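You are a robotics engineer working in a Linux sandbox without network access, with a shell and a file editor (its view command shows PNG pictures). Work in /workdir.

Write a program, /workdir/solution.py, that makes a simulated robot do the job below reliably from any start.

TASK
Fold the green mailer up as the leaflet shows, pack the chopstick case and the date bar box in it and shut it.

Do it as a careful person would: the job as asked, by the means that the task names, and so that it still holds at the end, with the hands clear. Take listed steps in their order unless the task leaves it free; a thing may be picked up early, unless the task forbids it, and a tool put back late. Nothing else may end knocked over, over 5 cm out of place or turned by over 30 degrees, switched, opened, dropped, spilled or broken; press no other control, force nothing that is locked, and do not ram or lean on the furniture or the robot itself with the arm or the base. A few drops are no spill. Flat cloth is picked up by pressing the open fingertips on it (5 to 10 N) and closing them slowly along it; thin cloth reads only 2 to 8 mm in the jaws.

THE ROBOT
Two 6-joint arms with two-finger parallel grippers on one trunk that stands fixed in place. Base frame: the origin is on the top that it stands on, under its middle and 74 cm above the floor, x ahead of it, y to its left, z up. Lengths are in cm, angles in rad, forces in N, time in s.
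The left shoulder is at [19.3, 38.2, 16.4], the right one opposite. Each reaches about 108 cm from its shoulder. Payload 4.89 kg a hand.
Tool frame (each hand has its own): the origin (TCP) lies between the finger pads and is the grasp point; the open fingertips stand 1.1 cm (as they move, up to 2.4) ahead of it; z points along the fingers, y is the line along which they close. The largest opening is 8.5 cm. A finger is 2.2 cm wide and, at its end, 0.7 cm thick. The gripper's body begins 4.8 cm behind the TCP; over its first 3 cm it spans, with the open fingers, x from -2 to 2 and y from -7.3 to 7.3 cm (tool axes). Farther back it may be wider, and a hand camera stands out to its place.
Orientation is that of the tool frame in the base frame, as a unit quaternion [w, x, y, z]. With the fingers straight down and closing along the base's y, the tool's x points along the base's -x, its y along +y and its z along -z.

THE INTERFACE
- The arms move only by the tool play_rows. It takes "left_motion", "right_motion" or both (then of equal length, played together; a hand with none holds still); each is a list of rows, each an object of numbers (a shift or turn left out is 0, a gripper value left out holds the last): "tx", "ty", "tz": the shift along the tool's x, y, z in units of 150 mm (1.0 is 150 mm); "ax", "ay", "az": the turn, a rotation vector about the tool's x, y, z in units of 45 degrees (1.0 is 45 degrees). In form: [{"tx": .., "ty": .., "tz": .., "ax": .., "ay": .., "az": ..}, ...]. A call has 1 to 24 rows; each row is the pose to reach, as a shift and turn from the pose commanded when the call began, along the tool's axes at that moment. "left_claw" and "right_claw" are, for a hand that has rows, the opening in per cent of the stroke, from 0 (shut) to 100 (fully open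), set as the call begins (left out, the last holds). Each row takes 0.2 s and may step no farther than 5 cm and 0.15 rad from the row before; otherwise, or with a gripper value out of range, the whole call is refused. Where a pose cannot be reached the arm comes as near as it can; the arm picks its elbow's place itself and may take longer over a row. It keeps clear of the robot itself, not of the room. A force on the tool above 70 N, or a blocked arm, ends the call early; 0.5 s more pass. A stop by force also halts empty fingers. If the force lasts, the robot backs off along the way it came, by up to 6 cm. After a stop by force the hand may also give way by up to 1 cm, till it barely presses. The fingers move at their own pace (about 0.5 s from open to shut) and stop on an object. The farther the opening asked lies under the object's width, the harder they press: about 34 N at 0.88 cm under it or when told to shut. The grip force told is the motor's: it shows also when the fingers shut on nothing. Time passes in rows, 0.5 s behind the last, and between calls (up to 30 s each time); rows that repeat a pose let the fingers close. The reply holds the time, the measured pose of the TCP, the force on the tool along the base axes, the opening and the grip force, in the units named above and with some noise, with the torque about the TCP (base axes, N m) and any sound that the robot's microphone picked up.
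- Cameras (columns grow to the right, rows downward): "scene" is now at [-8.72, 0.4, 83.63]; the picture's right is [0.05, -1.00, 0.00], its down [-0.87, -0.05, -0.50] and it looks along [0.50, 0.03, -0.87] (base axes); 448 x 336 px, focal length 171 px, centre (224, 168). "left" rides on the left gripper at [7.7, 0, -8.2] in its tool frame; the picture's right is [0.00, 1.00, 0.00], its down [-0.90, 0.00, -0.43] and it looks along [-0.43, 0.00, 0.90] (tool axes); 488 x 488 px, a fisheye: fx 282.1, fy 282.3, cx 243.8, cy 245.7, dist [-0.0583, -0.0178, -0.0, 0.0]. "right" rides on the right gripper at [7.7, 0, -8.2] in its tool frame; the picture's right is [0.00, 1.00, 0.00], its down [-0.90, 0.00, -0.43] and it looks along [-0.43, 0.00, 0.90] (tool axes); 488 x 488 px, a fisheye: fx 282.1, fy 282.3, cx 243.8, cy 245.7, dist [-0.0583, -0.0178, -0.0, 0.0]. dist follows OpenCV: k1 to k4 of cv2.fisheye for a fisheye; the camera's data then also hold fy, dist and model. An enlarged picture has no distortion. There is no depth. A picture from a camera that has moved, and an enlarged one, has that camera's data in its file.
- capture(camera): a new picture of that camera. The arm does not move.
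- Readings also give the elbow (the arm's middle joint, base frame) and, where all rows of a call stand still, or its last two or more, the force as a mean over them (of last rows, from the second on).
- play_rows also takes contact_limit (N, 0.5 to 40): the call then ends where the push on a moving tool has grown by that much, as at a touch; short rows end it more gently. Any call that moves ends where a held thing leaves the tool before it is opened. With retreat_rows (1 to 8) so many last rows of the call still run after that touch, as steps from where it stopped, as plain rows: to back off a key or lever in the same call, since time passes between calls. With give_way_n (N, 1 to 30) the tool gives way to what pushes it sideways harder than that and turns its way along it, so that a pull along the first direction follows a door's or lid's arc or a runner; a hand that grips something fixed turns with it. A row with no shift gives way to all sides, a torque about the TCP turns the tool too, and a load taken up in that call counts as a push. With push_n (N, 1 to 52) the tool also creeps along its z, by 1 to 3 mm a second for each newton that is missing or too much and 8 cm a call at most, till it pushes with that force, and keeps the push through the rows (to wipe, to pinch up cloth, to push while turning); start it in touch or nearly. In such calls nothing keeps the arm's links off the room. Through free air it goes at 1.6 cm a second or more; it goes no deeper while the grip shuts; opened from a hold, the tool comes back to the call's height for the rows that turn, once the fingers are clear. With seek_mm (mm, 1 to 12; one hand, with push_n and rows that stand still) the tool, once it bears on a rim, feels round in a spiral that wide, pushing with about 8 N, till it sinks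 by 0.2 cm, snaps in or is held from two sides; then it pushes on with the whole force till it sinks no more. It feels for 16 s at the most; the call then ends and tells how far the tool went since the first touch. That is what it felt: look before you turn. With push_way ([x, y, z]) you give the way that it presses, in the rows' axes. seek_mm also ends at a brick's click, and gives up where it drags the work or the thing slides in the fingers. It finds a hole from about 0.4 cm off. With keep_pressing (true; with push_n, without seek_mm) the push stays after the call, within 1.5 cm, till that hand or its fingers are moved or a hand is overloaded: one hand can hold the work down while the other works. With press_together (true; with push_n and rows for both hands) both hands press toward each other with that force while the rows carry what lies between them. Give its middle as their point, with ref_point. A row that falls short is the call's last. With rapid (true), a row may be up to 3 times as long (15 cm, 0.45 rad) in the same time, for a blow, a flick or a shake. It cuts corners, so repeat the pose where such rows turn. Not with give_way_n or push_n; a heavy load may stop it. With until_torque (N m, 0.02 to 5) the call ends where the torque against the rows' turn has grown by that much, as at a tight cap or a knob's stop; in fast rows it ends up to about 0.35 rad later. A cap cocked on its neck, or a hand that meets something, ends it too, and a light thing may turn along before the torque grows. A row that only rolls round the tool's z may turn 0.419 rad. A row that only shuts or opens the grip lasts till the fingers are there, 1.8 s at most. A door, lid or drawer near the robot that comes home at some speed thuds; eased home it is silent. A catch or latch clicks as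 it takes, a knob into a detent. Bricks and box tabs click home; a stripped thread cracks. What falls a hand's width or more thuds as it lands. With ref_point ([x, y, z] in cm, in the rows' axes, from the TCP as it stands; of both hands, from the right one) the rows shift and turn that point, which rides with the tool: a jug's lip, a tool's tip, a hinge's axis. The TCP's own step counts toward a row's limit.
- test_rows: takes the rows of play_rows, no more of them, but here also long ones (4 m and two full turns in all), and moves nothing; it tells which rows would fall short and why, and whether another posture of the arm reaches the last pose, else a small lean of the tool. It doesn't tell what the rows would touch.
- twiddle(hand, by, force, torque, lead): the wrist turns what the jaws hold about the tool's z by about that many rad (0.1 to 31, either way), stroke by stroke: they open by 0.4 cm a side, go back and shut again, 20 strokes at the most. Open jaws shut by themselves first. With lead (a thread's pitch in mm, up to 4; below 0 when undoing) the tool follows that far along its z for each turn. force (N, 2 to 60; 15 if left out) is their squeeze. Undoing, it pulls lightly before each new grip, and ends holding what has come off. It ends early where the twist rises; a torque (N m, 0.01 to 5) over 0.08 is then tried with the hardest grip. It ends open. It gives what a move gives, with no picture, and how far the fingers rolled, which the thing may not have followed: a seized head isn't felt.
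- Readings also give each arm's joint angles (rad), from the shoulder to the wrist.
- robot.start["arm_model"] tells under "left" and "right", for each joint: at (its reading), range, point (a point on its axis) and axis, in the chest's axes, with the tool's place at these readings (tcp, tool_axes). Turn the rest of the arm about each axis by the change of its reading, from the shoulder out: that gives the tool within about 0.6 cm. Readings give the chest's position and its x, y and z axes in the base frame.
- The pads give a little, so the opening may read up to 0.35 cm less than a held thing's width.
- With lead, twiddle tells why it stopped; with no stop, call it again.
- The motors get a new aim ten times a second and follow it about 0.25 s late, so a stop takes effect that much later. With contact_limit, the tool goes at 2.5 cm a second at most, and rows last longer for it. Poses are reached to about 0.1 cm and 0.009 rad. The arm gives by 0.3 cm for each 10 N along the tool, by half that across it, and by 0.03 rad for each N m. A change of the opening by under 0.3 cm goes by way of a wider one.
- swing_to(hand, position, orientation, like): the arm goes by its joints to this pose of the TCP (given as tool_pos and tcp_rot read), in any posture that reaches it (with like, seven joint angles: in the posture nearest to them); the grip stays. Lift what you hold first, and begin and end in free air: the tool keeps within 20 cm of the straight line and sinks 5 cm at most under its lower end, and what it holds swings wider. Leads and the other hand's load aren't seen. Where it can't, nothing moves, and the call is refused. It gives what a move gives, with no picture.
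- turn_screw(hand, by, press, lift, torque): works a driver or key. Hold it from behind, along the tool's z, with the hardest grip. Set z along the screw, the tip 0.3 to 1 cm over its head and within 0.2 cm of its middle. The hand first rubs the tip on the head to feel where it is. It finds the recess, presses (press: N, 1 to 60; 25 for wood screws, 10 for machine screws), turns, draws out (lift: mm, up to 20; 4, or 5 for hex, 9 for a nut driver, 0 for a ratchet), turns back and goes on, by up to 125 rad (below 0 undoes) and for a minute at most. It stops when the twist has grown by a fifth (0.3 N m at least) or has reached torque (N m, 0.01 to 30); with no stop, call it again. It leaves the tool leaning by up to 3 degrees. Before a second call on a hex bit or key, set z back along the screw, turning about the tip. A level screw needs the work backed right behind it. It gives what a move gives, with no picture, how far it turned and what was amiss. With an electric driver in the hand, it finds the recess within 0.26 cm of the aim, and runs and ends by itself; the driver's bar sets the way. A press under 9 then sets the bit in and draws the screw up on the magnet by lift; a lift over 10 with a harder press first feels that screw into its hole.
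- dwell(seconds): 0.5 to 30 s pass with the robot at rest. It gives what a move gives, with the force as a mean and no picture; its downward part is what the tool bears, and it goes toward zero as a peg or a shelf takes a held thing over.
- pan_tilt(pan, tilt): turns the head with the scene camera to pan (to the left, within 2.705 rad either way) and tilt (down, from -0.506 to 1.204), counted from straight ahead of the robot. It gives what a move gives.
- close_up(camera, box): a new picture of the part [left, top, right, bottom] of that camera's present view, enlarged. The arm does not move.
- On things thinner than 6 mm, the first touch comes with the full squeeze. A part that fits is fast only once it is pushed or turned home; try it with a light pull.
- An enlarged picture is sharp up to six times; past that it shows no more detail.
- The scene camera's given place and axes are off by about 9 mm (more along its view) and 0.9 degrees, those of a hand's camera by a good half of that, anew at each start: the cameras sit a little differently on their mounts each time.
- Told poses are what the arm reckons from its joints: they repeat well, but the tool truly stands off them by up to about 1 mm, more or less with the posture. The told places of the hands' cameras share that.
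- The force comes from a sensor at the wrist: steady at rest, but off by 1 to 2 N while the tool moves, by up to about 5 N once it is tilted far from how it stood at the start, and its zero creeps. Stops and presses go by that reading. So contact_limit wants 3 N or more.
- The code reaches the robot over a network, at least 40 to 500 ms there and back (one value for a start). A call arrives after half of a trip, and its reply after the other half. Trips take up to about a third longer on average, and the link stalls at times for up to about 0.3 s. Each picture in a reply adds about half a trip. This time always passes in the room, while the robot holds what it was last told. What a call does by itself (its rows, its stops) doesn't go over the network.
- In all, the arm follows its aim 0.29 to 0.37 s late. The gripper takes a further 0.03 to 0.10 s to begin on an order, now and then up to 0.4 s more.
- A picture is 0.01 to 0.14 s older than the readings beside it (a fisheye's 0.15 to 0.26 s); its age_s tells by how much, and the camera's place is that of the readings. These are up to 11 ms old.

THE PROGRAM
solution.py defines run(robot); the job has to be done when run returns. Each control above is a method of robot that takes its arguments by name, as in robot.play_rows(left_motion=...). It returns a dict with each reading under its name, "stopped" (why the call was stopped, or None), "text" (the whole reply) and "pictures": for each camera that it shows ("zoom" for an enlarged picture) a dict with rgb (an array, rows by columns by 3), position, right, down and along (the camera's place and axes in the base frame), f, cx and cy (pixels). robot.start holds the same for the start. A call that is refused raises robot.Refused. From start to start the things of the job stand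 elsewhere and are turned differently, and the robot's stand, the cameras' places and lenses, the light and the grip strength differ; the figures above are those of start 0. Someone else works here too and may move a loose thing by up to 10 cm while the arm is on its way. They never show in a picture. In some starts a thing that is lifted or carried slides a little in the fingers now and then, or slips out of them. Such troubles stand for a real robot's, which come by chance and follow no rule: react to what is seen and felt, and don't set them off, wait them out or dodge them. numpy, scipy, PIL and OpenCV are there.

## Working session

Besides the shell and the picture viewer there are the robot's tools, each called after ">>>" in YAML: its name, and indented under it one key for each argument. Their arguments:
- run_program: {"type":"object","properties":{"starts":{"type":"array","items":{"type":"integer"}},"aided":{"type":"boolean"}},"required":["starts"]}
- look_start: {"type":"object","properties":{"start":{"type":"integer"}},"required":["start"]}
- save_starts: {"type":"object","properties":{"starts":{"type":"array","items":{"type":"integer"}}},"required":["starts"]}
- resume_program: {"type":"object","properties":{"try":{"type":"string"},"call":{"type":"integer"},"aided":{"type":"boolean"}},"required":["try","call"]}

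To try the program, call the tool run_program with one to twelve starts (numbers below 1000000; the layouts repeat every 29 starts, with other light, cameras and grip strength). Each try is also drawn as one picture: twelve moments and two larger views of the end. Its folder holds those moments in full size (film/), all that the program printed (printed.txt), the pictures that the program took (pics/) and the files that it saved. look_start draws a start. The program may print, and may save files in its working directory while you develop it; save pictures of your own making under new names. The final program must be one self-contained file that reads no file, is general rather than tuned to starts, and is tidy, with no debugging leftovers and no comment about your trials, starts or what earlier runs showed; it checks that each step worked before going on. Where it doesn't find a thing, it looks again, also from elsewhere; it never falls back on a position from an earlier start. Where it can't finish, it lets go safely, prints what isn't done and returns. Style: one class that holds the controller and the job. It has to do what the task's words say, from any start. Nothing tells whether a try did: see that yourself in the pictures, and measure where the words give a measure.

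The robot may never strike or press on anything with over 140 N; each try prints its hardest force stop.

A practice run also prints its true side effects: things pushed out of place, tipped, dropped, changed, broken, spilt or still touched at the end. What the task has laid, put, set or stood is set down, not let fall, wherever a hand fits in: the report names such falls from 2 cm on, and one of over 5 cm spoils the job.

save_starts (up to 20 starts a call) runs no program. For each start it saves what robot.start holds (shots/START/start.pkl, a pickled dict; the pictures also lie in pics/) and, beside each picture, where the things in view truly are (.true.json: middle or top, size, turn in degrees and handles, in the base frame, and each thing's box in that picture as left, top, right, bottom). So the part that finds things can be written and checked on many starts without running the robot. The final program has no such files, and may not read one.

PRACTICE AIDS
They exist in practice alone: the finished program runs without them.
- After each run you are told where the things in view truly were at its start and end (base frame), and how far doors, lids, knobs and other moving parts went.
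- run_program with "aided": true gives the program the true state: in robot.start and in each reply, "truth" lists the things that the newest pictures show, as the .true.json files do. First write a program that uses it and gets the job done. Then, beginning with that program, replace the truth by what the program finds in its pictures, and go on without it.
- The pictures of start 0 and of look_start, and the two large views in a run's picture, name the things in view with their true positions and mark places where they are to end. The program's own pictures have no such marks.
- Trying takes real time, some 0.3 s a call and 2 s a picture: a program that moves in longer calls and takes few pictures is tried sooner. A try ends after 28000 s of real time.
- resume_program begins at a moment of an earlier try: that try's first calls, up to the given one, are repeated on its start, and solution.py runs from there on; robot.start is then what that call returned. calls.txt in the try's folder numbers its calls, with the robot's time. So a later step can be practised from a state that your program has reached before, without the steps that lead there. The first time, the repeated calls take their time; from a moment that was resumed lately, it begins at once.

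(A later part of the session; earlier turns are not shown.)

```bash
    def pry(self, hand, crease, out, length, force, height=14.0):
        """Lift a flat panel by the friction of the shut fingers on its edge."""
        R = axes(DOWN, out)
        roll = self.follow(hand, self.route(hand, [self.tool(crease + out * (length + 2), R)]))[-1][6]
        twist = np.degrees(roll - np.clip(roll, 0.05 - ROLL_RANGE, ROLL_RANGE - 0.05))
        R, half = R @ spin(UP, twist), 1.1 * cos(twist) + 0.7 * abs(sin(twist))

        def at(r, z):
            return self.tool(crease + out * (r + half) + UP * z, R)
        self.reach(hand, at(length + 0.8, 0.5), height, 0)
        idle, r = self.push(hand) @ out, length - 0.1
        self.go(hand, [at(length + d, z) for d, z in ((0.75, 0.25), (0.6, 0.05), (0.4, -0.05), (0.15, -0.05), (-0.1, -0.05))])
        for _ in range(6):
            missing = force - (self.push(hand) @ out - idle)
            if abs(missing) < 0.15 * force:
                break
            r -= GIVE * missing
            self.go(hand, [at(r, -0.05)])
        self.must(abs(missing) < 0.3 * force, "the panel's edge was not felt")
        off = r + GIVE * (force - missing) - length
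        self.folds.update(zip("xy", self.at(out * off)))
        r -= off
        self.go(hand, [at(r * cos(a), r * sin(a) - 0.03) for a in (2, 5, 9, 14, 20, 27, 35, 43, 51, 60)])
        #D self.f(hand, 'pried off %.2f twist %.0f' % (off, twist))
        self.go(hand, [at((length + 0.6) * cos(60), (length + 0.6) * sin(60)), at(length + 0.7, length * sin(60))])

    def handle(self, slope=0.0):
        """The right hand's pinch on the upright front wall, with the base sloping up from the back crease."""
        return self.tool((-4, HALF_V * (1 - 2 * cos(slope)), 4 + 2 * HALF_V * sin(slope)), axes(DOWN, -U))

    def pinch_front(self):
        """Sweep the loosened front wall upright with one finger, and pinch it."""
        def pad(angle, gap=0.0):
            point = -4, -HALF_V - WALL * cos(angle) - 0.15 * sin(angle) - gap + 2.5, min(WALL * sin(angle) - 1.1, 4.0)
            return self.tool(point, axes(DOWN, -U), tip(5))
        self.reach("right", pad(20, 0.6), 9, 5)
        self.go("right", [pad(angle) for angle in sweep(20, 70, 8)] + [self.handle()])
        self.grip("right", 0)
        self.must_pinch("right", "the front wall")
        self.folds["front"] = 90

    def must_pinch(self, hand, what):
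        self.must(0.15 < self.opening(hand) < 0.6, what + " is not in the jaws")

    def slide(self, place, hold):
        """Slide the mailer to a place; hold gives the poses of the hands that have it."""
        start = np.array([self.folds[key] for key in PLACE])
        way = np.array(place) - start
        way[2] = wrap(way[2])
        paths = []
        for share in sweep(0, 1, 1 / max(np.hypot(*way[:2]) / 1.2, abs(way[2]) / 2.3, 1)):
            self.folds.update(zip(PLACE, start + way * share))
            paths.append(hold())
        self.go_both({hand: [poses[hand] for poses in paths] for hand in paths[0]})

    def fetch(self):
        """Lift the front wall, and draw the blank to the bench by it."""
        self.park(-1)
        for _ in range(3):
            self.hold_down("left", 3.5, 2.2, U, 6)
            if self.look(hands=("right",)) < 0.8:
                break
            self.park(1, -1)
        self.pry("right", np.array([2.5, -HALF_V, 0]), -V, WALL, 12)
        self.pinch_front()
        self.rise("left", 14)
        self.reach("left", (np.array([36, max(self.folds["y"], 0) + 22, 19]), axes(DOWN, V)))
        self.slide(BENCH, lambda: {"right": self.handle(1.5)})
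        #D self.tell()

    def raise_back(self):
        """Break the back crease by tipping the base up on the pinned back wall, then fold it by the lid."""
        R = leaning(0, 25, U)
        front = R[:, 1] * np.sign(-R[1, 1])

        def behind(angle, gap=0.0):
            point = np.array([12.6, HALF_V + 16 * cos(angle) + 0.15 * sin(angle), 0.15 + 16 * sin(angle)])
            return self.tool(point - front * (0.75 + gap), R)
        self.go("right", [self.handle()])
        self.hold_down("left", 5.5, 10.4, V, 6)
        self.go("right", [self.handle(slope) for slope in np.linspace(0, 76, 17)])
        #D self.f("right", 'base up'); self.tell()
        self.wait(3)
        self.go("right", [self.handle(slope) for slope in np.linspace(76, 30, 8)])
        self.must_pinch("right", "the front wall")
        self.rise("left", 14)
        self.slide((BENCH[0] + 8.5, *BENCH[1:]), lambda: {"right": self.handle(30)})
        self.reach("left", behind(16, 3.2), 20, 0)
        self.go("right", [self.handle(slope) for slope in np.linspace(30, 0, 8)])
        #D self.f("right", 'base 0'); self.tell()
        self.go("left", [behind(16, gap) for gap in (2, 1, 0)])
        lid = np.linspace(16, 90, 18)
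        slopes = np.interp(lid, [16, 30, 45, 65, 90], [0, 10, 25, 38, 45])
        self.go_both({"left": [behind(angle) for angle in lid], "right": [self.handle(slope) for slope in slopes]})
        #D self.f("right", 'V'); self.f("left"); self.tell()
        self.wait(6)
        self.go("right", [self.handle(slope) for slope in np.linspace(45, 1.5, 8)])
        self.go("left", [behind(angle) for angle in np.linspace(90, 52, 6)])
        out = shifted(self.aim["left"], self.frame @ U * 3)
        self.go("left", [out, (out[0] + self.frame @ (U * 3 - V), self.frame @ leaning(0, 8, U))])
        self.park(1)
        self.folds["back"] = 61
        self.slide(BENCH, lambda: {"right": self.handle(1.5)})
        self.go("right", [self.handle()])
        self.must_pinch("right", "the front wall")

    def against(self, crease, out, length, angle):
        """The shut fingers, upright, against a panel that stands at this angle."""
        if angle <= 90:
            r, z = length * cos(angle), length * sin(angle) - 1
        else:
            r, z = (length - 1) * cos(angle), 0.15 + (length - 1) * sin(angle) - 0.3 * cos(angle)
        return self.tool(crease + out * (r + 0.15 * sin(angle) + 1.1) + UP * z, axes(DOWN, out))

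    def fold_front(self):
        """Fold the front wall well past upright, so that it stays up."""
        def front(angle):
            return self.against(np.array([-6, -HALF_V, 0]), -V, WALL, angle)
        self.hold_down("left", 5, 3, -V, 6)
        self.go("right", [self.aim["right"]] * 2, 5)
        self.reach("right", front(22), 11, 0)
        self.go("right", [front(angle) for angle in sweep(22, 144, 10)])
        #D self.f("right", 'over'); self.tell()
        self.wait(8)
        self.go("right", [front(angle) for angle in sweep(144, 60, 15)])
        self.folds["front"] = 82

    # ---- ears and side walls

    def tuck_ear(self, side, end):
        """Sweep an ear (end: -1 front, +1 back) round its crease till it lies against its wall."""
        hand, turns = self.hand(side), [0, 30, 60, 90, 120, 145, 170]
        if end < 0:
            keys = [[84, 84, 84, 82, 76, 68, 64], [4.6] * 7, [0, 8, 15, 22, 25, 18, 10], [35, 33, 22, 5, -8, -18, -15]]
        else:
            keys = [[84, 84, 84, 80, 72, 62, 56], [5.2, 5, 4.8, 4.6, 4.6, 4.6, 4.6], [27, 28, 28, 25, 25, 18, 10],
                    [-20, -18, -14, -8, -10, -18, -15]]

        def finger(turn, gap=0.0):
            wall, radius, lean_u, lean_v = (np.interp(turn, turns, key) for key in keys)
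            up, inward = np.array([0, end * cos(wall), sin(wall)]), np.array([0, -end * sin(wall), cos(wall)])
            back = side * U * sin(turn) - inward * cos(turn)
            point = np.array([10 * side, HALF_V * end, 0.15]) + radius * (side * U * cos(turn) + inward * sin(turn))
            point += up * max(1.4 - point[2], 0.3) / up[2]
            R = leaning(side * lean_u, end * lean_v, side * U)
            return self.tool(point + back * (0.15 + 1.1 * abs(back @ R[:, 0]) + 0.75 * abs(back @ R[:, 1]) + gap), R)
        behind = shifted(finger(0, 3.4 if end > 0 else 2.6), UP * 0.6)
        if end > 0:
            self.reach(hand, self.tool((18.5 * side, 10.8, 2), leaning(10 * side, -20, side * U)), 12, 0)
        else:
            self.reach(hand, shifted(behind, self.frame @ V * -1.5), 12, 0)
        self.go(hand, [behind, finger(0, 1)])
        self.go(hand, [finger(turn) for turn in np.linspace(0, 160, 14)])
        #D self.f(hand, 'ear'); self.tell()
        self.wait(3)
        R = leaning(side * 12, 0, side * U)
        self.go(hand, [finger(145)] + [self.tool((u * side, v * end, z), R) for u, v, z in ((5.4, 1.8, 2), (4.4, 0.5, 2), (5.5, 0, 9))])
        self.folds["front ear" if end < 0 else "back ear", side] = 88

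    def tuck_ears(self, side):
        self.hold_down(self.hand(-side), -6.5 * side, 0, -side * U, 7, 22)
        self.tuck_ear(side, 1)
        self.tuck_ear(side, -1)
        self.park(side)
        self.look("back", "front", ("back ear", side), ("front ear", side), hands=[self.hand(side)])

    def raise_side(self, side):
        """Break the creases of a side's inner and outer wall, so that both stand up a little."""
        hand, out = self.hand(side), side * U
        self.pry(hand, 17.72 * out, out, 6.6, 9, 12)
        self.go(hand, [self.against(17.72 * out - V, out, 6.6, angle) for angle in np.linspace(18, 180, 18)])
        self.wait(3)
        self.go(hand, [self.against(17.72 * out - V, out, 6.6, angle) for angle in np.linspace(180, 70, 6)])
        self.pry(hand, HALF_U * out, out, 7.5, 7, 0)
        self.go(hand, [self.against(HALF_U * out - V, out, 7.4, angle) for angle in np.linspace(20, 89, 8)])
        #D self.f(hand, 'outer'); self.tell(hand)
        self.wait(2)
        self.go(hand, [self.tool(out * 19 + UP * 6.5, axes(DOWN, out))])
        self.folds.update({("outer", side): 46, ("top", side): 11, ("inner", side): 86})

    def nudge_front(self, side):
        """Set the front wall upright again."""
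        def at(v):
            return self.tool((6 * side, v - 1.25, 4.6), axes(DOWN, -V))
        self.reach(self.hand(side), at(-10.2), 12, 0)
        self.go(self.hand(side), [at(v) for v in (-9, -8, -7.2, -6.6, -6.2, -6.2, -6.2, -6.2, -6.2, -7, -8)])
        self.folds["front"] = 83

    def hold_back_wall(self, side):
        """Pinch a back ear, raise the back wall by it and pin the mailer down with it."""
        def ear(wall, back=0.0):
            up, inward = np.array([0, cos(wall), sin(wall)]), np.array([0, -sin(wall), cos(wall)])
            R = leaning(0, 76 - wall, -V)
            return self.tool(np.array([10 * side, HALF_V, 0.15]) + 4.0 * inward + 0.15 * up - back * R[:, 2], R)
        hand, rest = self.hand(side), self.folds["back"]
        self.reach(hand, ear(rest, 7), 14, 3)
        self.go(hand, [ear(rest, 3.5), ear(rest)])
        self.grip(hand, 0)
        self.must_pinch(hand, "the back ear")
        self.go(hand, [ear(wall) for wall in sweep(rest, 86, 4.2)] + [ear(86, -d) for d in (0.3, 0.6, 0.9)])
        #D self.f(hand, 'ear up'); self.tell()
        self.folds["back"] = 87

    def roll_side(self, side):
        """Raise a side wall, roll its inner wall over the ears and press its tabs home. The hand stays on it."""
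        hand = self.hand(side)

        def straddle(u, z, lean, width, forward=16):
            """The open jaws across the wall, by the outer finger's tip."""
            R = spin(U, forward) @ leaning(side * lean, 0, -V)
            return self.tool((side * u, 2.7, z), R, tip(width) + V * side * np.sign(R[0, 1]) * width / 2)
        self.reach(hand, straddle(17.2, 3.4, 10, STROKE), 16, STROKE)
        self.go(hand, [straddle(HALF_U + 5.7 * cos(a) + 0.15 * sin(a), 0.15 + 5.7 * sin(a), 14, STROKE) for a in (35, 45, 55, 65, 75, 83)]
                + [straddle(10.85, 6.1, 30, STROKE)])
        for width in (7.3, 6.1, 4.9):
            self.go(hand, [straddle(10.85, 6.1, 30, width)], width)
        self.go(hand, [straddle(10.75, z, lean, 4.9) for z, lean in ((6.0, 24), (5.8, 18), (5.4, 12), (4.8, 7), (4.2, 3), (3.6, 0))])
        #D self.f(hand, 'down'); self.tell(hand)
        self.heard = ""
        for width in (3.9, 2.9, 1.9, 1.0):
            self.go(hand, [straddle(10.55, 3.6, 0, width)], max(width - 1, 0))
        #D self.f(hand, 'shut'); self.tell(hand)
        self.go(hand, [straddle(10.9, z, 0, 1.8, lean) for z, lean in ((3.6, 16), (3.6, 16), (3.5, 25), (3.3, 34), (3.1, 42))], 1.8)
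        self.go(hand, [straddle(10.5, 3.1, 0, 1, 42)] * 3, 0.9)
        for z in (2.5, 2.0, 1.6, 1.2, 0.8):
            self.go(hand, [straddle(10.5, z, 0, 1, 42)] * 2)
            #D self.f(hand, 'pushed')
            if self.push(hand)[2] > 40 or self.heard.count("click") > 1:
                break
        for width in (1.4, 0, 1.4, 0, 1.4):
            if self.heard.count("click") > 1:
                break
            self.grip(hand, width)
            #D self.f(hand, 'w')
        self.go(hand, [shifted(self.aim[hand], UP * GIVE * max(self.push(hand)[2] - 18, 0))])
        #D self.f(hand, 'eased ' + self.heard); self.tell(hand)
        self.folds.update({("outer", side): 90, ("top", side): 88, ("inner", side): 92, "back": 88, "front": 85})

    # ---- the lid

    @staticmethod
    def on_lid(shut, u, along, out=0.0):
        """A point by the lid, along it from its crease and out from its inner face, and those two ways."""
        way, inward = np.array([0, -sin(shut), cos(shut)]), np.array([0, -cos(shut), -sin(shut)])
        return np.array([u, HALF_V + 0.15, WALL + 0.15]) + along * way + out * inward, way, inward

    def side_pinch(self, side, back=0.0):
        R = leaning(0, -24, -V)
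        return self.tool(np.array([10 * side, -1.5, 4.2]) - back * R[:, 2], R)

    def fold_flap(self):
        """Crease the tuck flap while the other hand holds a side wall."""
        def pinch(flap, radius=1.7):
            way = self.on_lid(flap - 1.5, 0, 0)[1]
            return self.tool(self.on_lid(-1.5, -4, LID)[0] + radius * way, axes(-way, -U))
        self.reach("left", self.side_pinch(1, 5.2), 14, 3.5)
        self.go("left", [self.side_pinch(1)])
        self.grip("left", 0)
        self.slide((np.clip(self.table_front - 4.5, 32, 35.5), *BENCH[1:]), lambda: {"left": self.side_pinch(1)})
        self.reach("right", pinch(0, 7.5), 29, 5)
        self.go("right", [pinch(0)])
        self.grip("right", 0)
        self.must_pinch("right", "the flap")
        self.go("right", [pinch(flap) for flap in np.linspace(0, 100, 18)])
        #D self.f("right", 'flap over'); self.tell()
        self.wait(2)
        self.go("right", [pinch(flap) for flap in np.linspace(100, 55, 8)])
        self.let_go("right", 3)
        self.let_go("left", 3.5)
        self.folds["flap"] = 54

    def fold_wings(self):
        """Fold both wings in, and lower the lid by them till they are between the side walls."""
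        def pinch(side, turn, shut, back=0.0):
            root, way, inward = self.on_lid(shut, 9.2 * side, 7.8)
            wing = side * U * cos(turn) + inward * sin(turn)
            R = axes(-way * cos(32) - wing * sin(32), -wing)
            return self.tool(root + 2.8 * wing - back * R[:, 2], R)

        def both(stops, width=None):
            self.go_both({self.hand(side): self.route(self.hand(side), [pinch(side, *stop) for stop in stops]) for side in (1, -1)}, width)
        rest = self.folds["back"] + self.folds["lid"] - 90
        for side in (1, -1):
            self.reach(self.hand(side), pinch(side, 0, rest, 5.5), 20, 4)
        both([(0, rest)])
        both([(0, rest)] * 3, 0)
        for hand in HANDS:
            self.must_pinch(hand, "a wing")
        both([(turn, np.interp(turn, [0, 96], [rest, 8])) for turn in np.linspace(0, 96, 17)])
        #D self.f('left', 'wings in'); self.f('right'); self.tell()
        self.slide((BENCH[0] + 0.5, *BENCH[1:]), lambda: {self.hand(side): pinch(side, 96, 8) for side in (1, -1)})
        both([(96, shut) for shut in np.linspace(8, 36, 6)] + [(94, shut) for shut in np.linspace(36, 54, 5)])
        #D self.f('left', 'lid down'); self.f('right'); self.tell()
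        self.wait(3)
        both([(94, 54)] * 3, 1.8)
        both([(94, 54, back) for back in (2, 5, 9, 12)])
        self.folds.update({"lid": 36, ("wing", 1): 87, ("wing", -1): 87})

    def tuck_flap(self):
        """Lead the flap in behind the front wall and press the lid shut; the other hand backs the mailer."""
        width = 5.0

        def astride(lid, flap, gap=0.0):
            """One fingertip on the lid and the other on the flap, with the crease between them."""
            crease, way, _ = self.on_lid(lid, 0, LID + 0.15 * sin(flap / 2) / cos(flap / 2), -0.15)
            behind = np.interp(flap, [53, 90, 113], [2, 3, 5])
            ahead = np.sqrt(width ** 2 - (behind * sin(flap)) ** 2) - behind * cos(flap)
            a, b = crease - behind * way, crease + ahead * self.on_lid(lid + flap, 0, 0)[1]
            return self.tool((a + b) / 2, axes(np.cross(U, b - a), -U), tip(width) + UP * gap)

        def backing(u, gap, z):
            return self.tool((u, HALF_V + 1.4 + gap, z), leaning(35, 0, V))
        self.reach("left", backing(0, 1.8, 5), 24, 0)
        self.go("left", [backing(0, 0, 5)])
        self.reach("right", astride(26, 50, 2), 23, width)
        self.go("right", [astride(lid, 52) for lid in np.linspace(26, 48, 7)] + [astride(48, flap) for flap in np.linspace(52, 113, 10)])
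        #D self.f("right", 'flap'); self.tell()
        self.go("right", [astride(lid, 113) for lid in np.linspace(48, 71, 8)])
        #D self.f("right", 'tucked'); self.tell()
        self.go("right", [astride(np.interp(flap, [50, 113], [78, 71]), flap) for flap in np.linspace(113, -10, 16)])
        idle = self.push("right")[2]
        for lids in ((82, 86, 89), (91,), (93,), (95,)):
            self.go("right", [astride(lid, -10) for lid in lids])
            #D self.f("right", 'press'); self.tell()
            if self.push("right")[2] - idle > 5:
                break
        self.wait(4)
        self.go("right", [astride(lid, -10) for lid in (88, 80, 70)])
        self.go("left", [backing(0, 2.5, 6), backing(6, 2.5, 14)])
        self.folds.update({"lid": 90, "flap": 89, "back": 91})

    # ---- the job

    def erect(self):
        self.fetch()
        self.raise_back()
        self.fold_front()
        self.park(-1, 1)
        self.look("back", "front")
        self.tuck_ears(-1)
        self.park(1)
        self.tuck_ears(1)
        self.raise_side(1)
        self.nudge_front(1)
        self.park(1, -1)
        self.look("back", "front", ("outer", 1), ("inner", 1))
        self.hold_back_wall(-1)
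        self.roll_side(1)
        self.let_go("right")
        self.park(-1)
        self.look(("back ear", -1), ("front ear", -1), hands=["right"])
        self.raise_side(-1)
        self.roll_side(-1)
        for side in (-1, 1):
            self.let_go(self.hand(side))
            self.park(side)
        self.look(("outer", 1), ("outer", -1), "lid")

    def fill(self):
        side = self.pack(self.bar, -0.5, 0)
        self.shove_back(side, self.bar)
        self.park(side)
        self.park(self.pack(self.case, -1.5, 5))
        self.park(1, -1)
        self.look()

    def shut(self):
        self.fold_flap()
        self.park(1, -1)
        self.look("flap", "lid")
        self.fold_wings()
        self.park(-1, 1)
        self.look("lid", "flap", ("wing", 1), ("wing", -1))
        self.tuck_flap()
        self.park(-1, 1)
        self.look("lid", "flap")

    def work(self):
        self.survey()
        for item in (self.bar, self.case):
            self.ready(item, True)
        self.park(1, -1)
        self.look()
        self.erect()
        self.fill()
        self.shut()


def run(robot):
    Job(robot).work()
E
cat > dev/dbg2.py <<'E'

import os, builtins, pickle, traceback
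np.set_printoptions(precision=2,suppress=True,linewidth=220)
_log=open('log.txt','w')
def print(*a): builtins.print(*a,file=_log,flush=True)
START=int(os.getcwd().split('start')[-1].split('_')[0]) if 'start' in os.getcwd() else -1
NAMES={'front':'front wall','back':'back wall','lid':'lid','flap':'tuck flap'}
for _s,_n in ((1,'right'),(-1,'left')):
    for _k,_v in (('front ear','front ear'),('back ear','back ear'),('wing','lid wing'),('outer','outer wall'),('top','wall top'),('inner','inner wall')): NAMES[_k,_s]=_n+' '+_v
def short(k): return k if isinstance(k,str) else ''.join(w[0] for w in k[0].split())+'+-'[k[1]<0]
class Dbg(Job):
    aided=False; keep=True
    def __init__(s,robot,resume=None):
        s.aided='truth' in robot.start
        if resume:
            robot.start.update(robot.dwell(seconds=0.5)); robot.start.setdefault('pictures',{'scene':None}); robot.start['pictures'].setdefault('scene',None); robot.start['arm_model']=resume['model']
        super().__init__(robot); s.T={}; s.n=0; s.calls=0
        if resume:
            s.mounts=resume['mounts']; s.folds.update(resume['folds']); s.table_front=resume['front']; s.head=s.snap('scene'); s.bar.state.update(resume['bar']); s.case.state.update(resume['case'])
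    def save(s,tag):
        s.wait(0.5); print('SAVE',tag,'t=%.1f'%s.reply['clock'])
        open('state_%s.txt'%tag,'w').write(repr(dict(model=s.model,mounts={k:float(v) for k,v in s.mounts.items()},folds={k:float(v) for k,v in s.folds.items()},front=float(s.table_front),bar={k:float(v) for k,v in s.bar.state.items()},case={k:float(v) for k,v in s.case.state.items()})))
    def note(s,stopped,short):
        if stopped and 'changed by as much' not in stopped: print('STOP',stopped[:110])
        known=('clock','stopped','text','pictures','truth','chest','head pan','left_','right_','left joints','right joints')
        for k,v in s.reply.items():
            if not k.startswith(known): print('  !!',k[:60],str(v)[:160])
    def got(s,r):
        if s.reply['clock']!=getattr(s,'tT',None): s.T={}
        s.tT=s.reply['clock']; s.T.update({t['name'].replace('green mailer ',''):t for t in r.get('truth',[])})
    def true(s): return {k:s.T[n]['now'] for k,n in NAMES.items() if n in s.T and 'now' in s.T[n]}
    def merr(s):
        m=s.T.get('green mailer')
        return 'err %s%s'%((s.local(np.array(m['centre']))[:2]*-1).round(2),'%.1f'%wrap(s.folds['yaw']-m['yaw'])+(' tilt %d'%m['tilt'] if m['tilt'] else '')) if m else ''
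    def its(s): return ' '.join('%s %s %d%s'%(n[0],s.local(np.array(t['centre'])).round(1),wrap(t['yaw']-s.folds['yaw'],180),' tilt%d'%t['tilt'] if t.get('tilt') else '') for n,t in s.T.items() if n in ('chopstick case','date bar box') and np.abs(s.local(np.array(t['centre'])))[0]<14)
    def tell(s,cam='scene'):
        if not s.aided or QUIET: return
        s.snap(cam); print('  t=%.0f'%s.reply['clock'],s.merr(),' '.join('%s:%.0f'%(short(k),v) for k,v in s.true().items() if abs(v-s.folds[k])>4),s.its())
    def dump(s,kind,**d):
        s.n+=1
        if s.keep:
            d['views']=[{k:v for k,v in x.items() if k!='shades'} for x in d['views']]
            pickle.dump(dict(d,mounts=s.mounts,T=s.T,folds=dict(s.folds)),open('%s%02d.pkl'%(kind,s.n),'wb'))
    def looked(s,views,believed,creases,agreed,lost):
        s.dump('look',views=views,believed=dict(believed),creases=creases); tr=s.true()
        print('LOOK%d t=%.0f'%(s.n,s.reply['clock']),'%.1f %.1f %.1f'%tuple(s.folds[k] for k in PLACE),s.merr(),'ag %.2f'%agreed,'LOST'*lost,s.counts[-3:],' '.join('%s:%.0f/%s'%(short(k),s.folds[k],'%.0f'%tr[k] if k in tr else '') for k in NAMES if k in creases or abs(tr.get(k,s.folds[k])-s.folds[k])>5),s.its())
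    def found(s,item,views,tag):
        s.dump('item',views=views,item=item.name,state=dict(item.state)); t=s.T.get(item.name[4:]); st=item.state
        print('ITEM%d t=%.0f'%(s.n,s.reply['clock']),item.colour,tag,'%.1f %.1f %.0f'%(st['x'],st['y'],st['yaw']),'err %.2f %.2f %.1f'%(st['x']-t['centre'][0],st['y']-t['centre'][1],wrap(st['yaw']-t['yaw'],180)) if t else '',s.counts)
    def f(s,h,tag=''):
        p,R=s.pose(h); w=s.opening(h)
        print(tag,h[0],s.local(p+R@tip(w)).round(1),'F',s.push(h).round(0),'w',w)
QUIET=False
def run(robot):
    b=Dbg(robot,RESUME)
    try: main(b,robot); print('END t=%.0f'%b.reply['clock'])
    except Exception as e:
        print('FAILED',repr(e),[f.name+':%d'%f.lineno for f in traceback.extract_tb(e.__traceback__)][1:]); b.f('left'); b.f('right'); b.tell()
RESUME=None
E
cat > dev/build.py <<'E'
import re,sys,ast
src=''.join(open('/workdir/dev/'+f).read() for f in ('a_head.py','b_arms.py','c_job.py'))
def final(): return re.sub(r'(?m)^ *#D .*\n','',src)
def debug(): return re.sub(r'(?m)^( *)#D ',r'\1',src)
if __name__=='__main__':
    out=final() if sys.argv[1]=='final' else debug()+open('/workdir/dev/dbg2.py').read()+sys.stdin.read()
    ast.parse(out); open('/workdir/solution.py','w').write(out); print(len(out.splitlines()),'lines')
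E
cat > dev/mk.sh <<'E'
cd /workdir; python3 dev/build.py debug; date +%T
E
cat > dev/dry.py <<'E'
import pickle, inspect, json, sys, numpy as np
sys.path.insert(0,'/workdir/dev'); import build
exec(build.final())
np.set_printoptions(precision=1,suppress=True,linewidth=200)
E
sed -n '/^def seg/,/^class Dry/p' old/dry.py | sed '$d' | sed -e 's/s.o.inverse(h,s.cmd\[h\],s.q\[h\])/s.o.follow(h,[s.cmd[h]],s.q[h])[0]/' -e "s/if n in ('main','work')/if n in ('main','work','erect','fill','shut')/" >> dev/dry.py
cat >> dev/dry.py <<'E'
    def test_rows(s,**a):
        (k,rows),=a.items(); h=k[:-7]; p,R=s.cmd[h]; q=s.q[h]; last=s.cmd[h]
        for r in rows:
            pose=(p+R@np.array([r['tx'],r['ty'],r['tz']])*15,R@Rotation.from_rotvec(np.array([r['ax'],r['ay'],r['az']])*np.pi/4).as_matrix())
            q=s.o.follow(h,line(last,pose),q)[-1]; last=pose; M=margins(s.o,h,q)[0]
            if M['m']<0 or M['mast']<9.5 or np.degrees(q[3])>163.5 or np.linalg.norm(s.o.forward(h,q)[0]-pose[0])>.3: return {'text':'fall short'}
        return {'text':'ok'}
    def pan_tilt(s,**a): return s.rep()
def truth(k):
    T={}
    for f in (f'/workdir/shots/{k}/pics/000_{c}.true.json' for c in ('scene','left','right')): T.update({t['name']:t for t in json.load(open(f))['things']})
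    return T
class Dry(Job):
    def __init__(s,r,k):
        super().__init__(r); s.T=truth(k)
        for th,n in ((s.mailer,'green mailer'),(s.bar,'date bar box'),(s.case,'chopstick case')):
            if n in s.T: th.state.update(zip(PLACE,(*s.T[n]['centre'][:2],s.T[n]['yaw'])))
        s.table_front=points_of(s.mailer)[:,0].max(); s.notes=[]
    def must(s,ok,what):
        if not ok and 'out of reach' in what: raise Trouble(what)
    def survey(s):
        for x,y,z,camera in ((42,36,26,V),(26,14,22,U),(32,13,22,-U),(30,12,22,V)):
            s.go_both({hand: s.over(hand, [(np.array([x, y * k, z]), axes(DOWN, camera * [1, k, 1]))], z) for hand, k in zip(HANDS, (1, -1))}, 0)
    def find(s,item): pass
    def look(s,*a,**k): return 0
    def snap(s,c): return None
    def fit(s,*a): return 1
    def holds(s,*a): return True
    def move_aside(s,item,hand,style):
        s.notes.append((item.colour,np.array([item.state[k] for k in PLACE]),style[:3])); super().move_aside(item,hand,style); p=s.aim[hand][0]; item.state.update(x=p[0]-1,y=p[1],yaw=0)
E
cat > tmp/d8.py <<'E'
exec(open('dev/dry.py').read())
for k in map(int,sys.argv[1:]):
    r=Fake(k); b=Dry(r,k)
    try: b.work()
    except Trouble as e: print('FAIL',e)
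    print(k,b.notes); r.report()
E
time python3 tmp/d8.py 0 18
```

```text
0 [('yellow', array([19.1, 33.5, 45. ]), (50, 1, 10)), ('red', array([ 20.5, -36.6, 145. ]), (40, 0.5, 10))]
   0:survey l.y -71.0
   3:fetch r.other 9.6 l.other 9.6
   4:raise_back l.elx -21.5 l.y -60.9
   5:fold_front l.other 9.2 r.other 9.2
   7:tuck_ears r.m 1.3
   9:tuck_ears l.m 1.3
   17:raise_side r.m 1.4
   28:fold_flap r.x -63.4
   30:fold_wings l.elx -20.9 l.x -73.5 r.elx -20.9 r.x -73.5
   31:park r.x -73.5 l.x -73.5
   32:tuck_flap l.elx -20.1 r.other 10.8
   33:park l.elx -19.7
   t 583
18 [('yellow', array([ 14.2,  24.2, 177. ]), (25, 0, 0))]
   0:survey r.y -77.8
   1:ready l.m 0.0
   3:fetch r.q6 -1.5 r.other 6.0 l.other 7.3
   4:raise_back l.elx -21.5 l.y -60.9
   5:fold_front l.other 9.2 r.other 9.2
   7:tuck_ears r.m 1.3
   9:tuck_ears l.m 1.3
   17:raise_side r.m 1.4
   26:pack r.y -61.4
   28:fold_flap r.x -63.4
   30:fold_wings l.elx -20.9 l.x -73.5 r.elx -20.9 r.x -73.5
   31:park r.x -73.5 l.x -73.5
   32:tuck_flap l.elx -20.1 r.other 10.8
   33:park l.elx -19.7
   t 574
real	0m6.991s
user	0m6.878s
sys	0m0.118s
```

```bash
cd /workdir; ls; wc -l dev/*.py; cat dev/a_head.py
```

```text
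dev
old
pics
runs
shots
solution.py
start0
tmp
   233 dev/a_head.py
   306 dev/b_arms.py
     7 dev/build.py
   575 dev/c_job.py
    86 dev/col.py
   210 dev/core.py
    55 dev/dbg.py
    59 dev/dbg2.py
    78 dev/dry.py
    15 dev/ear.py
   179 dev/eyes.py
   100 dev/lib0.py
   384 dev/steps.py
    25 dev/vis.py
  2312 total
"""Fold the green mailer, pack the chopstick case and the date bar box in it, and shut it.

Lengths are in cm. The mailer's own frame has u along its length, v toward its lid and z up from the table;
a side is +1 or -1 along u. Creases are named by the panel that they carry, and their angles are in degrees.
"""
from types import SimpleNamespace

import cv2
import numpy as np
from scipy.ndimage import map_coordinates
from scipy.optimize import least_squares
from scipy.spatial.transform import Rotation

HANDS = ("left", "right")
U, V, UP = np.eye(3)
DOWN = -UP
PLACE = ("x", "y", "yaw")

STROKE = 8.5
SHUT_TIP = (0.0, 0.0, 2.4)
GIVE = 0.035  # cm that the arm yields for each newton
CLEAR_OF_FOOT = 34.0  # a hand in transit keeps so far from its arm's foot
ELBOW_BACK = -21.0  # the elbows stay ahead of this, clear of the wall behind
ROLL_RANGE = 2.92

CARD = 0.3
HALF_U, HALF_V, WALL, LID = 10.33, 6.4, 6.7, 12.5
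BENCH = (30.0, 0.0, 90.0)  # where both arms reach all round the mailer and its lid clears the mast
PACK_LEAN = 25

Trouble = RuntimeError


# ---- geometry

def unit(v):
    v = np.asarray(v, float)
    return v / np.linalg.norm(v)


def spin(axis, degrees):
    return cv2.Rodrigues(unit(axis) * np.radians(degrees))[0]


def rotvec(R):
    return Rotation.from_matrix(R).as_rotvec()


def sin(degrees):
    return np.sin(np.radians(degrees))


def cos(degrees):
    return np.cos(np.radians(degrees))


def wrap(degrees, period=360):
    return (degrees + period / 2) % period - period / 2


def sweep(a, b, step):
    return np.linspace(a, b, int(np.ceil(abs(b - a) / step)) + 1)


def axes(z, x):
    """Tool axes with the fingers along z and the camera's side as near to x as can be."""
    z = unit(z)
    x = unit(np.asarray(x, float) - z * np.dot(x, z))
    return np.column_stack([x, np.cross(z, x), z])


def leaning(u, v, camera):
    """Tool axes with the wrist leaning by these degrees toward u and v."""
    return axes([-sin(u) / cos(u), -sin(v) / cos(v), -1], camera)


def tip(width):
    """The point between the fingertips at this opening, in the tool's frame."""
    return np.array([0, 0, 1.1 + 0.94 * (np.sqrt(5.706 ** 2 - (width / 2 - 0.51) ** 2) - 4.3)])


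def shifted(pose, by):
    return pose[0] + by, pose[1]


def line(a, b, step=4.8, turn=0.14, long_way=False):
    """Poses from a (left out) to b; the tool may roll the long way round its own z."""
    tilt = np.cross(a[1][:, 2], b[1][:, 2])
    size = np.arctan2(np.linalg.norm(tilt), a[1][:, 2] @ b[1][:, 2])
    tilt = tilt / (np.linalg.norm(tilt) + 1e-12) * size
    rest = (cv2.Rodrigues(tilt)[0] @ a[1]).T @ b[1]
    roll = np.arctan2(rest[1, 0], rest[0, 0])
    if long_way:
        roll -= 2 * np.pi * np.sign(roll)
    n = int(max(1, np.ceil(max(np.linalg.norm(b[0] - a[0]) / step, np.hypot(size, roll) / turn) - 1e-6)))
    return [(a[0] + (b[0] - a[0]) * t, cv2.Rodrigues(tilt * t)[0] @ a[1] @ cv2.Rodrigues(UP * roll * t)[0])
            for t in np.arange(1, n + 1) / n]


# ---- the things: hinged plates of one colour

def mirrored(half):
    return half + [(-u, v) for u, v in half[::-1]]


def make_thing(name, colour, thickness, panels, **more):
    """panels: name -> (parent, a point of its crease, the crease's axis, its outline when flat), parents first."""
    rims = {}
    for key, (_, _, _, outline) in panels.items():
        corners = np.array(outline, float)
        rims[key] = np.vstack([np.linspace(a, b, int(np.linalg.norm(b - a) / 0.8) + 2)[:-1]
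                               for a, b in zip(corners, np.roll(corners, -1, 0))])
    state = dict.fromkeys([*PLACE, "z", *panels], 0.0)
    return SimpleNamespace(name=name, colour=colour, thickness=thickness, panels=panels, rims=rims, state=state, **more)


def make_item(name, colour, length, width, height):
    body = None, (0, 0), U, mirrored([(length / 2, -width / 2), (length / 2, width / 2)])
    return make_thing(name, colour, height, {"body": body}, length=length, width=width)


def make_mailer():
    panels = {
        "base": (None, (0, 0), U, mirrored([(10.33, -6.4), (10.33, 6.4)])),
        "front": ("base", (0, -6.4), -U, mirrored([(0.01, -12.1), (0.8, -12.45), (1.1, -13.1), (10, -13.1), (10, -6.4)])),
        "back": ("base", (0, 6.4), U, mirrored([(10, 6.4), (10, 13.1)])),
        "lid": ("back", (0, 13.1), U, mirrored([(9.2, 13.1), (9.2, 25.6)])),
        "flap": ("lid", (0, 25.6), U, mirrored([(8.7, 25.6), (8.7, 29.8), (8.1, 31.1), (6.7, 31.7)]))}
    ear = [(10, 6.75), (15.95, 6.75), (15.95, 11.4), (13.5, 12.7), (10, 12.95)]
    wing = [(9.2, 13.35), (11.2, 14.25), (12.6, 15.45), (13.9, 17.1), (14.9, 18.8), (14.9, 23), (9.2, 25)]
    for side in (1, -1):
        for name, parent, outline in (
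                ("front ear", "front", [(u, -v) for u, v in ear]),
                ("back ear", "back", ear),
                ("wing", "lid", wing),
                ("outer", "base", [(10.33, -6.55), (17.03, -6.55), (17.03, 6.55), (10.33, 6.55)]),
                ("top", ("outer", side), [(17.03, -6.1), (17.72, -6.1), (17.72, 6.1), (17.03, 6.1)]),
                ("inner", ("top", side), [(17.72, -6.1), (24.27, -5.85), (24.27, 5.85), (17.72, 6.1)])):
            panels[name, side] = parent, (outline[0][0] * side, 0), -V * side, [(u * side, v) for u, v in outline]
    return make_thing("the mailer", "green", CARD, panels)


def plates(thing, state, marks=None):
    """Each plate's rim (or other marks on it), on its lower and on its upper face, in the base frame."""
    frames, faces = {None: (spin(UP, state["yaw"]), np.array([state["x"], state["y"], state["z"]]))}, []
    for name, (parent, crease, axis, _) in thing.panels.items():
        (R, t), turn = frames[parent], spin(axis, state[name])
        crease = np.array([*crease, thing.thickness / 2])
        R, t = frames[name] = R @ turn, t + R @ (crease - turn @ crease)
        lower = (marks or thing.rims)[name] @ R[:, :2].T + t
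        faces.append(np.array([lower, lower + R[:, 2] * thing.thickness]))
    return faces


def points_of(thing):
    return np.hstack(plates(thing, thing.state))[1]


# ---- pictures

def project(view, points, mounts):
    """Pixels of points; mounts tells how far each camera is shifted and turned from its told place."""
    fix = np.array([mounts[view["camera"], k] for k in range(6)])
    seen = (points - view["position"]) @ np.array([view["right"], view["down"], view["along"]]).T
    x, y, z = np.moveaxis((seen - fix[:3]) @ cv2.Rodrigues(np.radians(fix[3:]))[0], -1, 0)
    if view.get("model") == "fisheye":
        radius = np.hypot(x, y) + 1e-9
        angle = np.minimum(np.arctan2(radius, z), 1.4)
        scale = angle * np.polyval([*view["dist"][::-1], 1], angle ** 2) / radius
    else:
        scale = 1 / np.maximum(z, 1.0)
    return np.stack([view["f"] * x * scale + view["cx"], view.get("fy", view["f"]) * y * scale + view["cy"]], -1) - 0.5


def shades(view, colour):
    """How much each pixel has of a thing's colour, and of the ground behind that thing, from 0 to 1."""
    if "shades" not in view:
        r, g, b = np.moveaxis(cv2.GaussianBlur(np.float32(view["rgb"]), (0, 0), 0.7), -1, 0)
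        cool, warm = (g - r) / (g + r + 12), (g - b) / (g + b + 12)
        view["shades"] = {name: np.float32(np.clip(value, 0, 1)) for name, value in (
            ("green", (cool + 0.01) / 0.11 * (warm > 0.01)),
            ("red", (-cool - 0.17) / 0.14 * (warm < 0.3)),
            ("yellow", (warm - 0.25) / 0.13 * (cool > -0.22) * (cool < 0.03)),
            ("wood", (cool < -0.025) & (cool > -0.2) & (warm > 0.04) & (warm < 0.3)))}
    own, wood, green = (view["shades"][name] for name in (colour, "wood", "green"))
    return own, wood if colour == "green" else np.maximum(wood, green)


def pick(image, pixels):
    return map_coordinates(image, [pixels[..., 1], pixels[..., 0]], order=1)


def silhouette(view, outlines, fine=1):
    """The mask of plates whose rims lie at these pixels, so many times finer than the picture."""
    mask = np.zeros(np.array(view["rgb"].shape[:2]) * fine, np.uint8)
    for pixels in outlines:
        lower, upper = np.int32((np.clip(pixels, -3000, 3000) * fine + (fine - 1) / 2) * 16)
        for polygon in (lower, upper, *np.stack([lower, upper, np.roll(upper, 1, 0), np.roll(lower, 1, 0)], 1)):
            cv2.fillPoly(mask, [polygon], 1, shift=4)
    return mask


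def outline_marks(view, faces, mounts):
    """The rim points that lie on the thing's outline in a picture: their numbers, pixels and outward ways."""
    outlines = [project(view, face, mounts) for face in faces]
    mask, normals = silhouette(view, outlines, 3), []
    for pixels in outlines:
        ahead = np.roll(pixels, -1, 1) - pixels
        ahead /= np.linalg.norm(ahead, axis=2, keepdims=True) + 1e-9
        straight = (ahead * np.roll(ahead, 1, 1)).sum(2, keepdims=True) > 0.95
        normals.append(ahead[..., ::-1] * [1, -1] * straight)
    spots, normals = np.hstack(outlines).reshape(-1, 2), np.hstack(normals).reshape(-1, 2)
    free = [np.all([pick(mask, 3 * (spots + way * d * normals) + 1) == 0 for d in (0.9, 2.5, 4)], 0) for way in (1, -1)]
    inside = np.all((spots > 4) & (spots < np.array(view["rgb"].shape[1::-1]) - 5), 1)
    which = np.flatnonzero((free[0] != free[1]) & inside)
    return which, spots[which], (normals * np.where(free[0], 1, -1)[:, None])[which]


def find_edges(view, colour, spots, normals, reach):
    """Along each normal: whether the colour gives way to the ground, where, and whether the picture denies it."""
    steps = np.arange(-reach - 3, reach + 4)
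    own, ground = (pick(image, spots[:, None] + steps[:, None] * normals[:, None]) for image in shades(view, colour))
    drop = np.minimum(own[:, 1:-5] - own[:, 5:-1], np.maximum(ground[:, 5:-1], ground[:, 6:]))
    drop *= (own[:, 2:-4] >= 0.5) & (own[:, 3:-3] < 0.5)
    best = np.argmax(np.minimum(drop, 0.6) - 0.2 * abs(steps[3:-3]) / reach, 1)
    rows = np.arange(len(spots))
    inner, outer = own[rows, best + 2], own[rows, best + 3]
    offsets = steps[best + 2] + (inner - 0.5) / np.maximum(inner - outer, 1e-3)
    found = drop[rows, best] > 0.5
    denied = ~found & ((own.min(1) > 0.5) | (ground.min(1) > 0.5))
    return found, spots + offsets[:, None] * normals, denied
```

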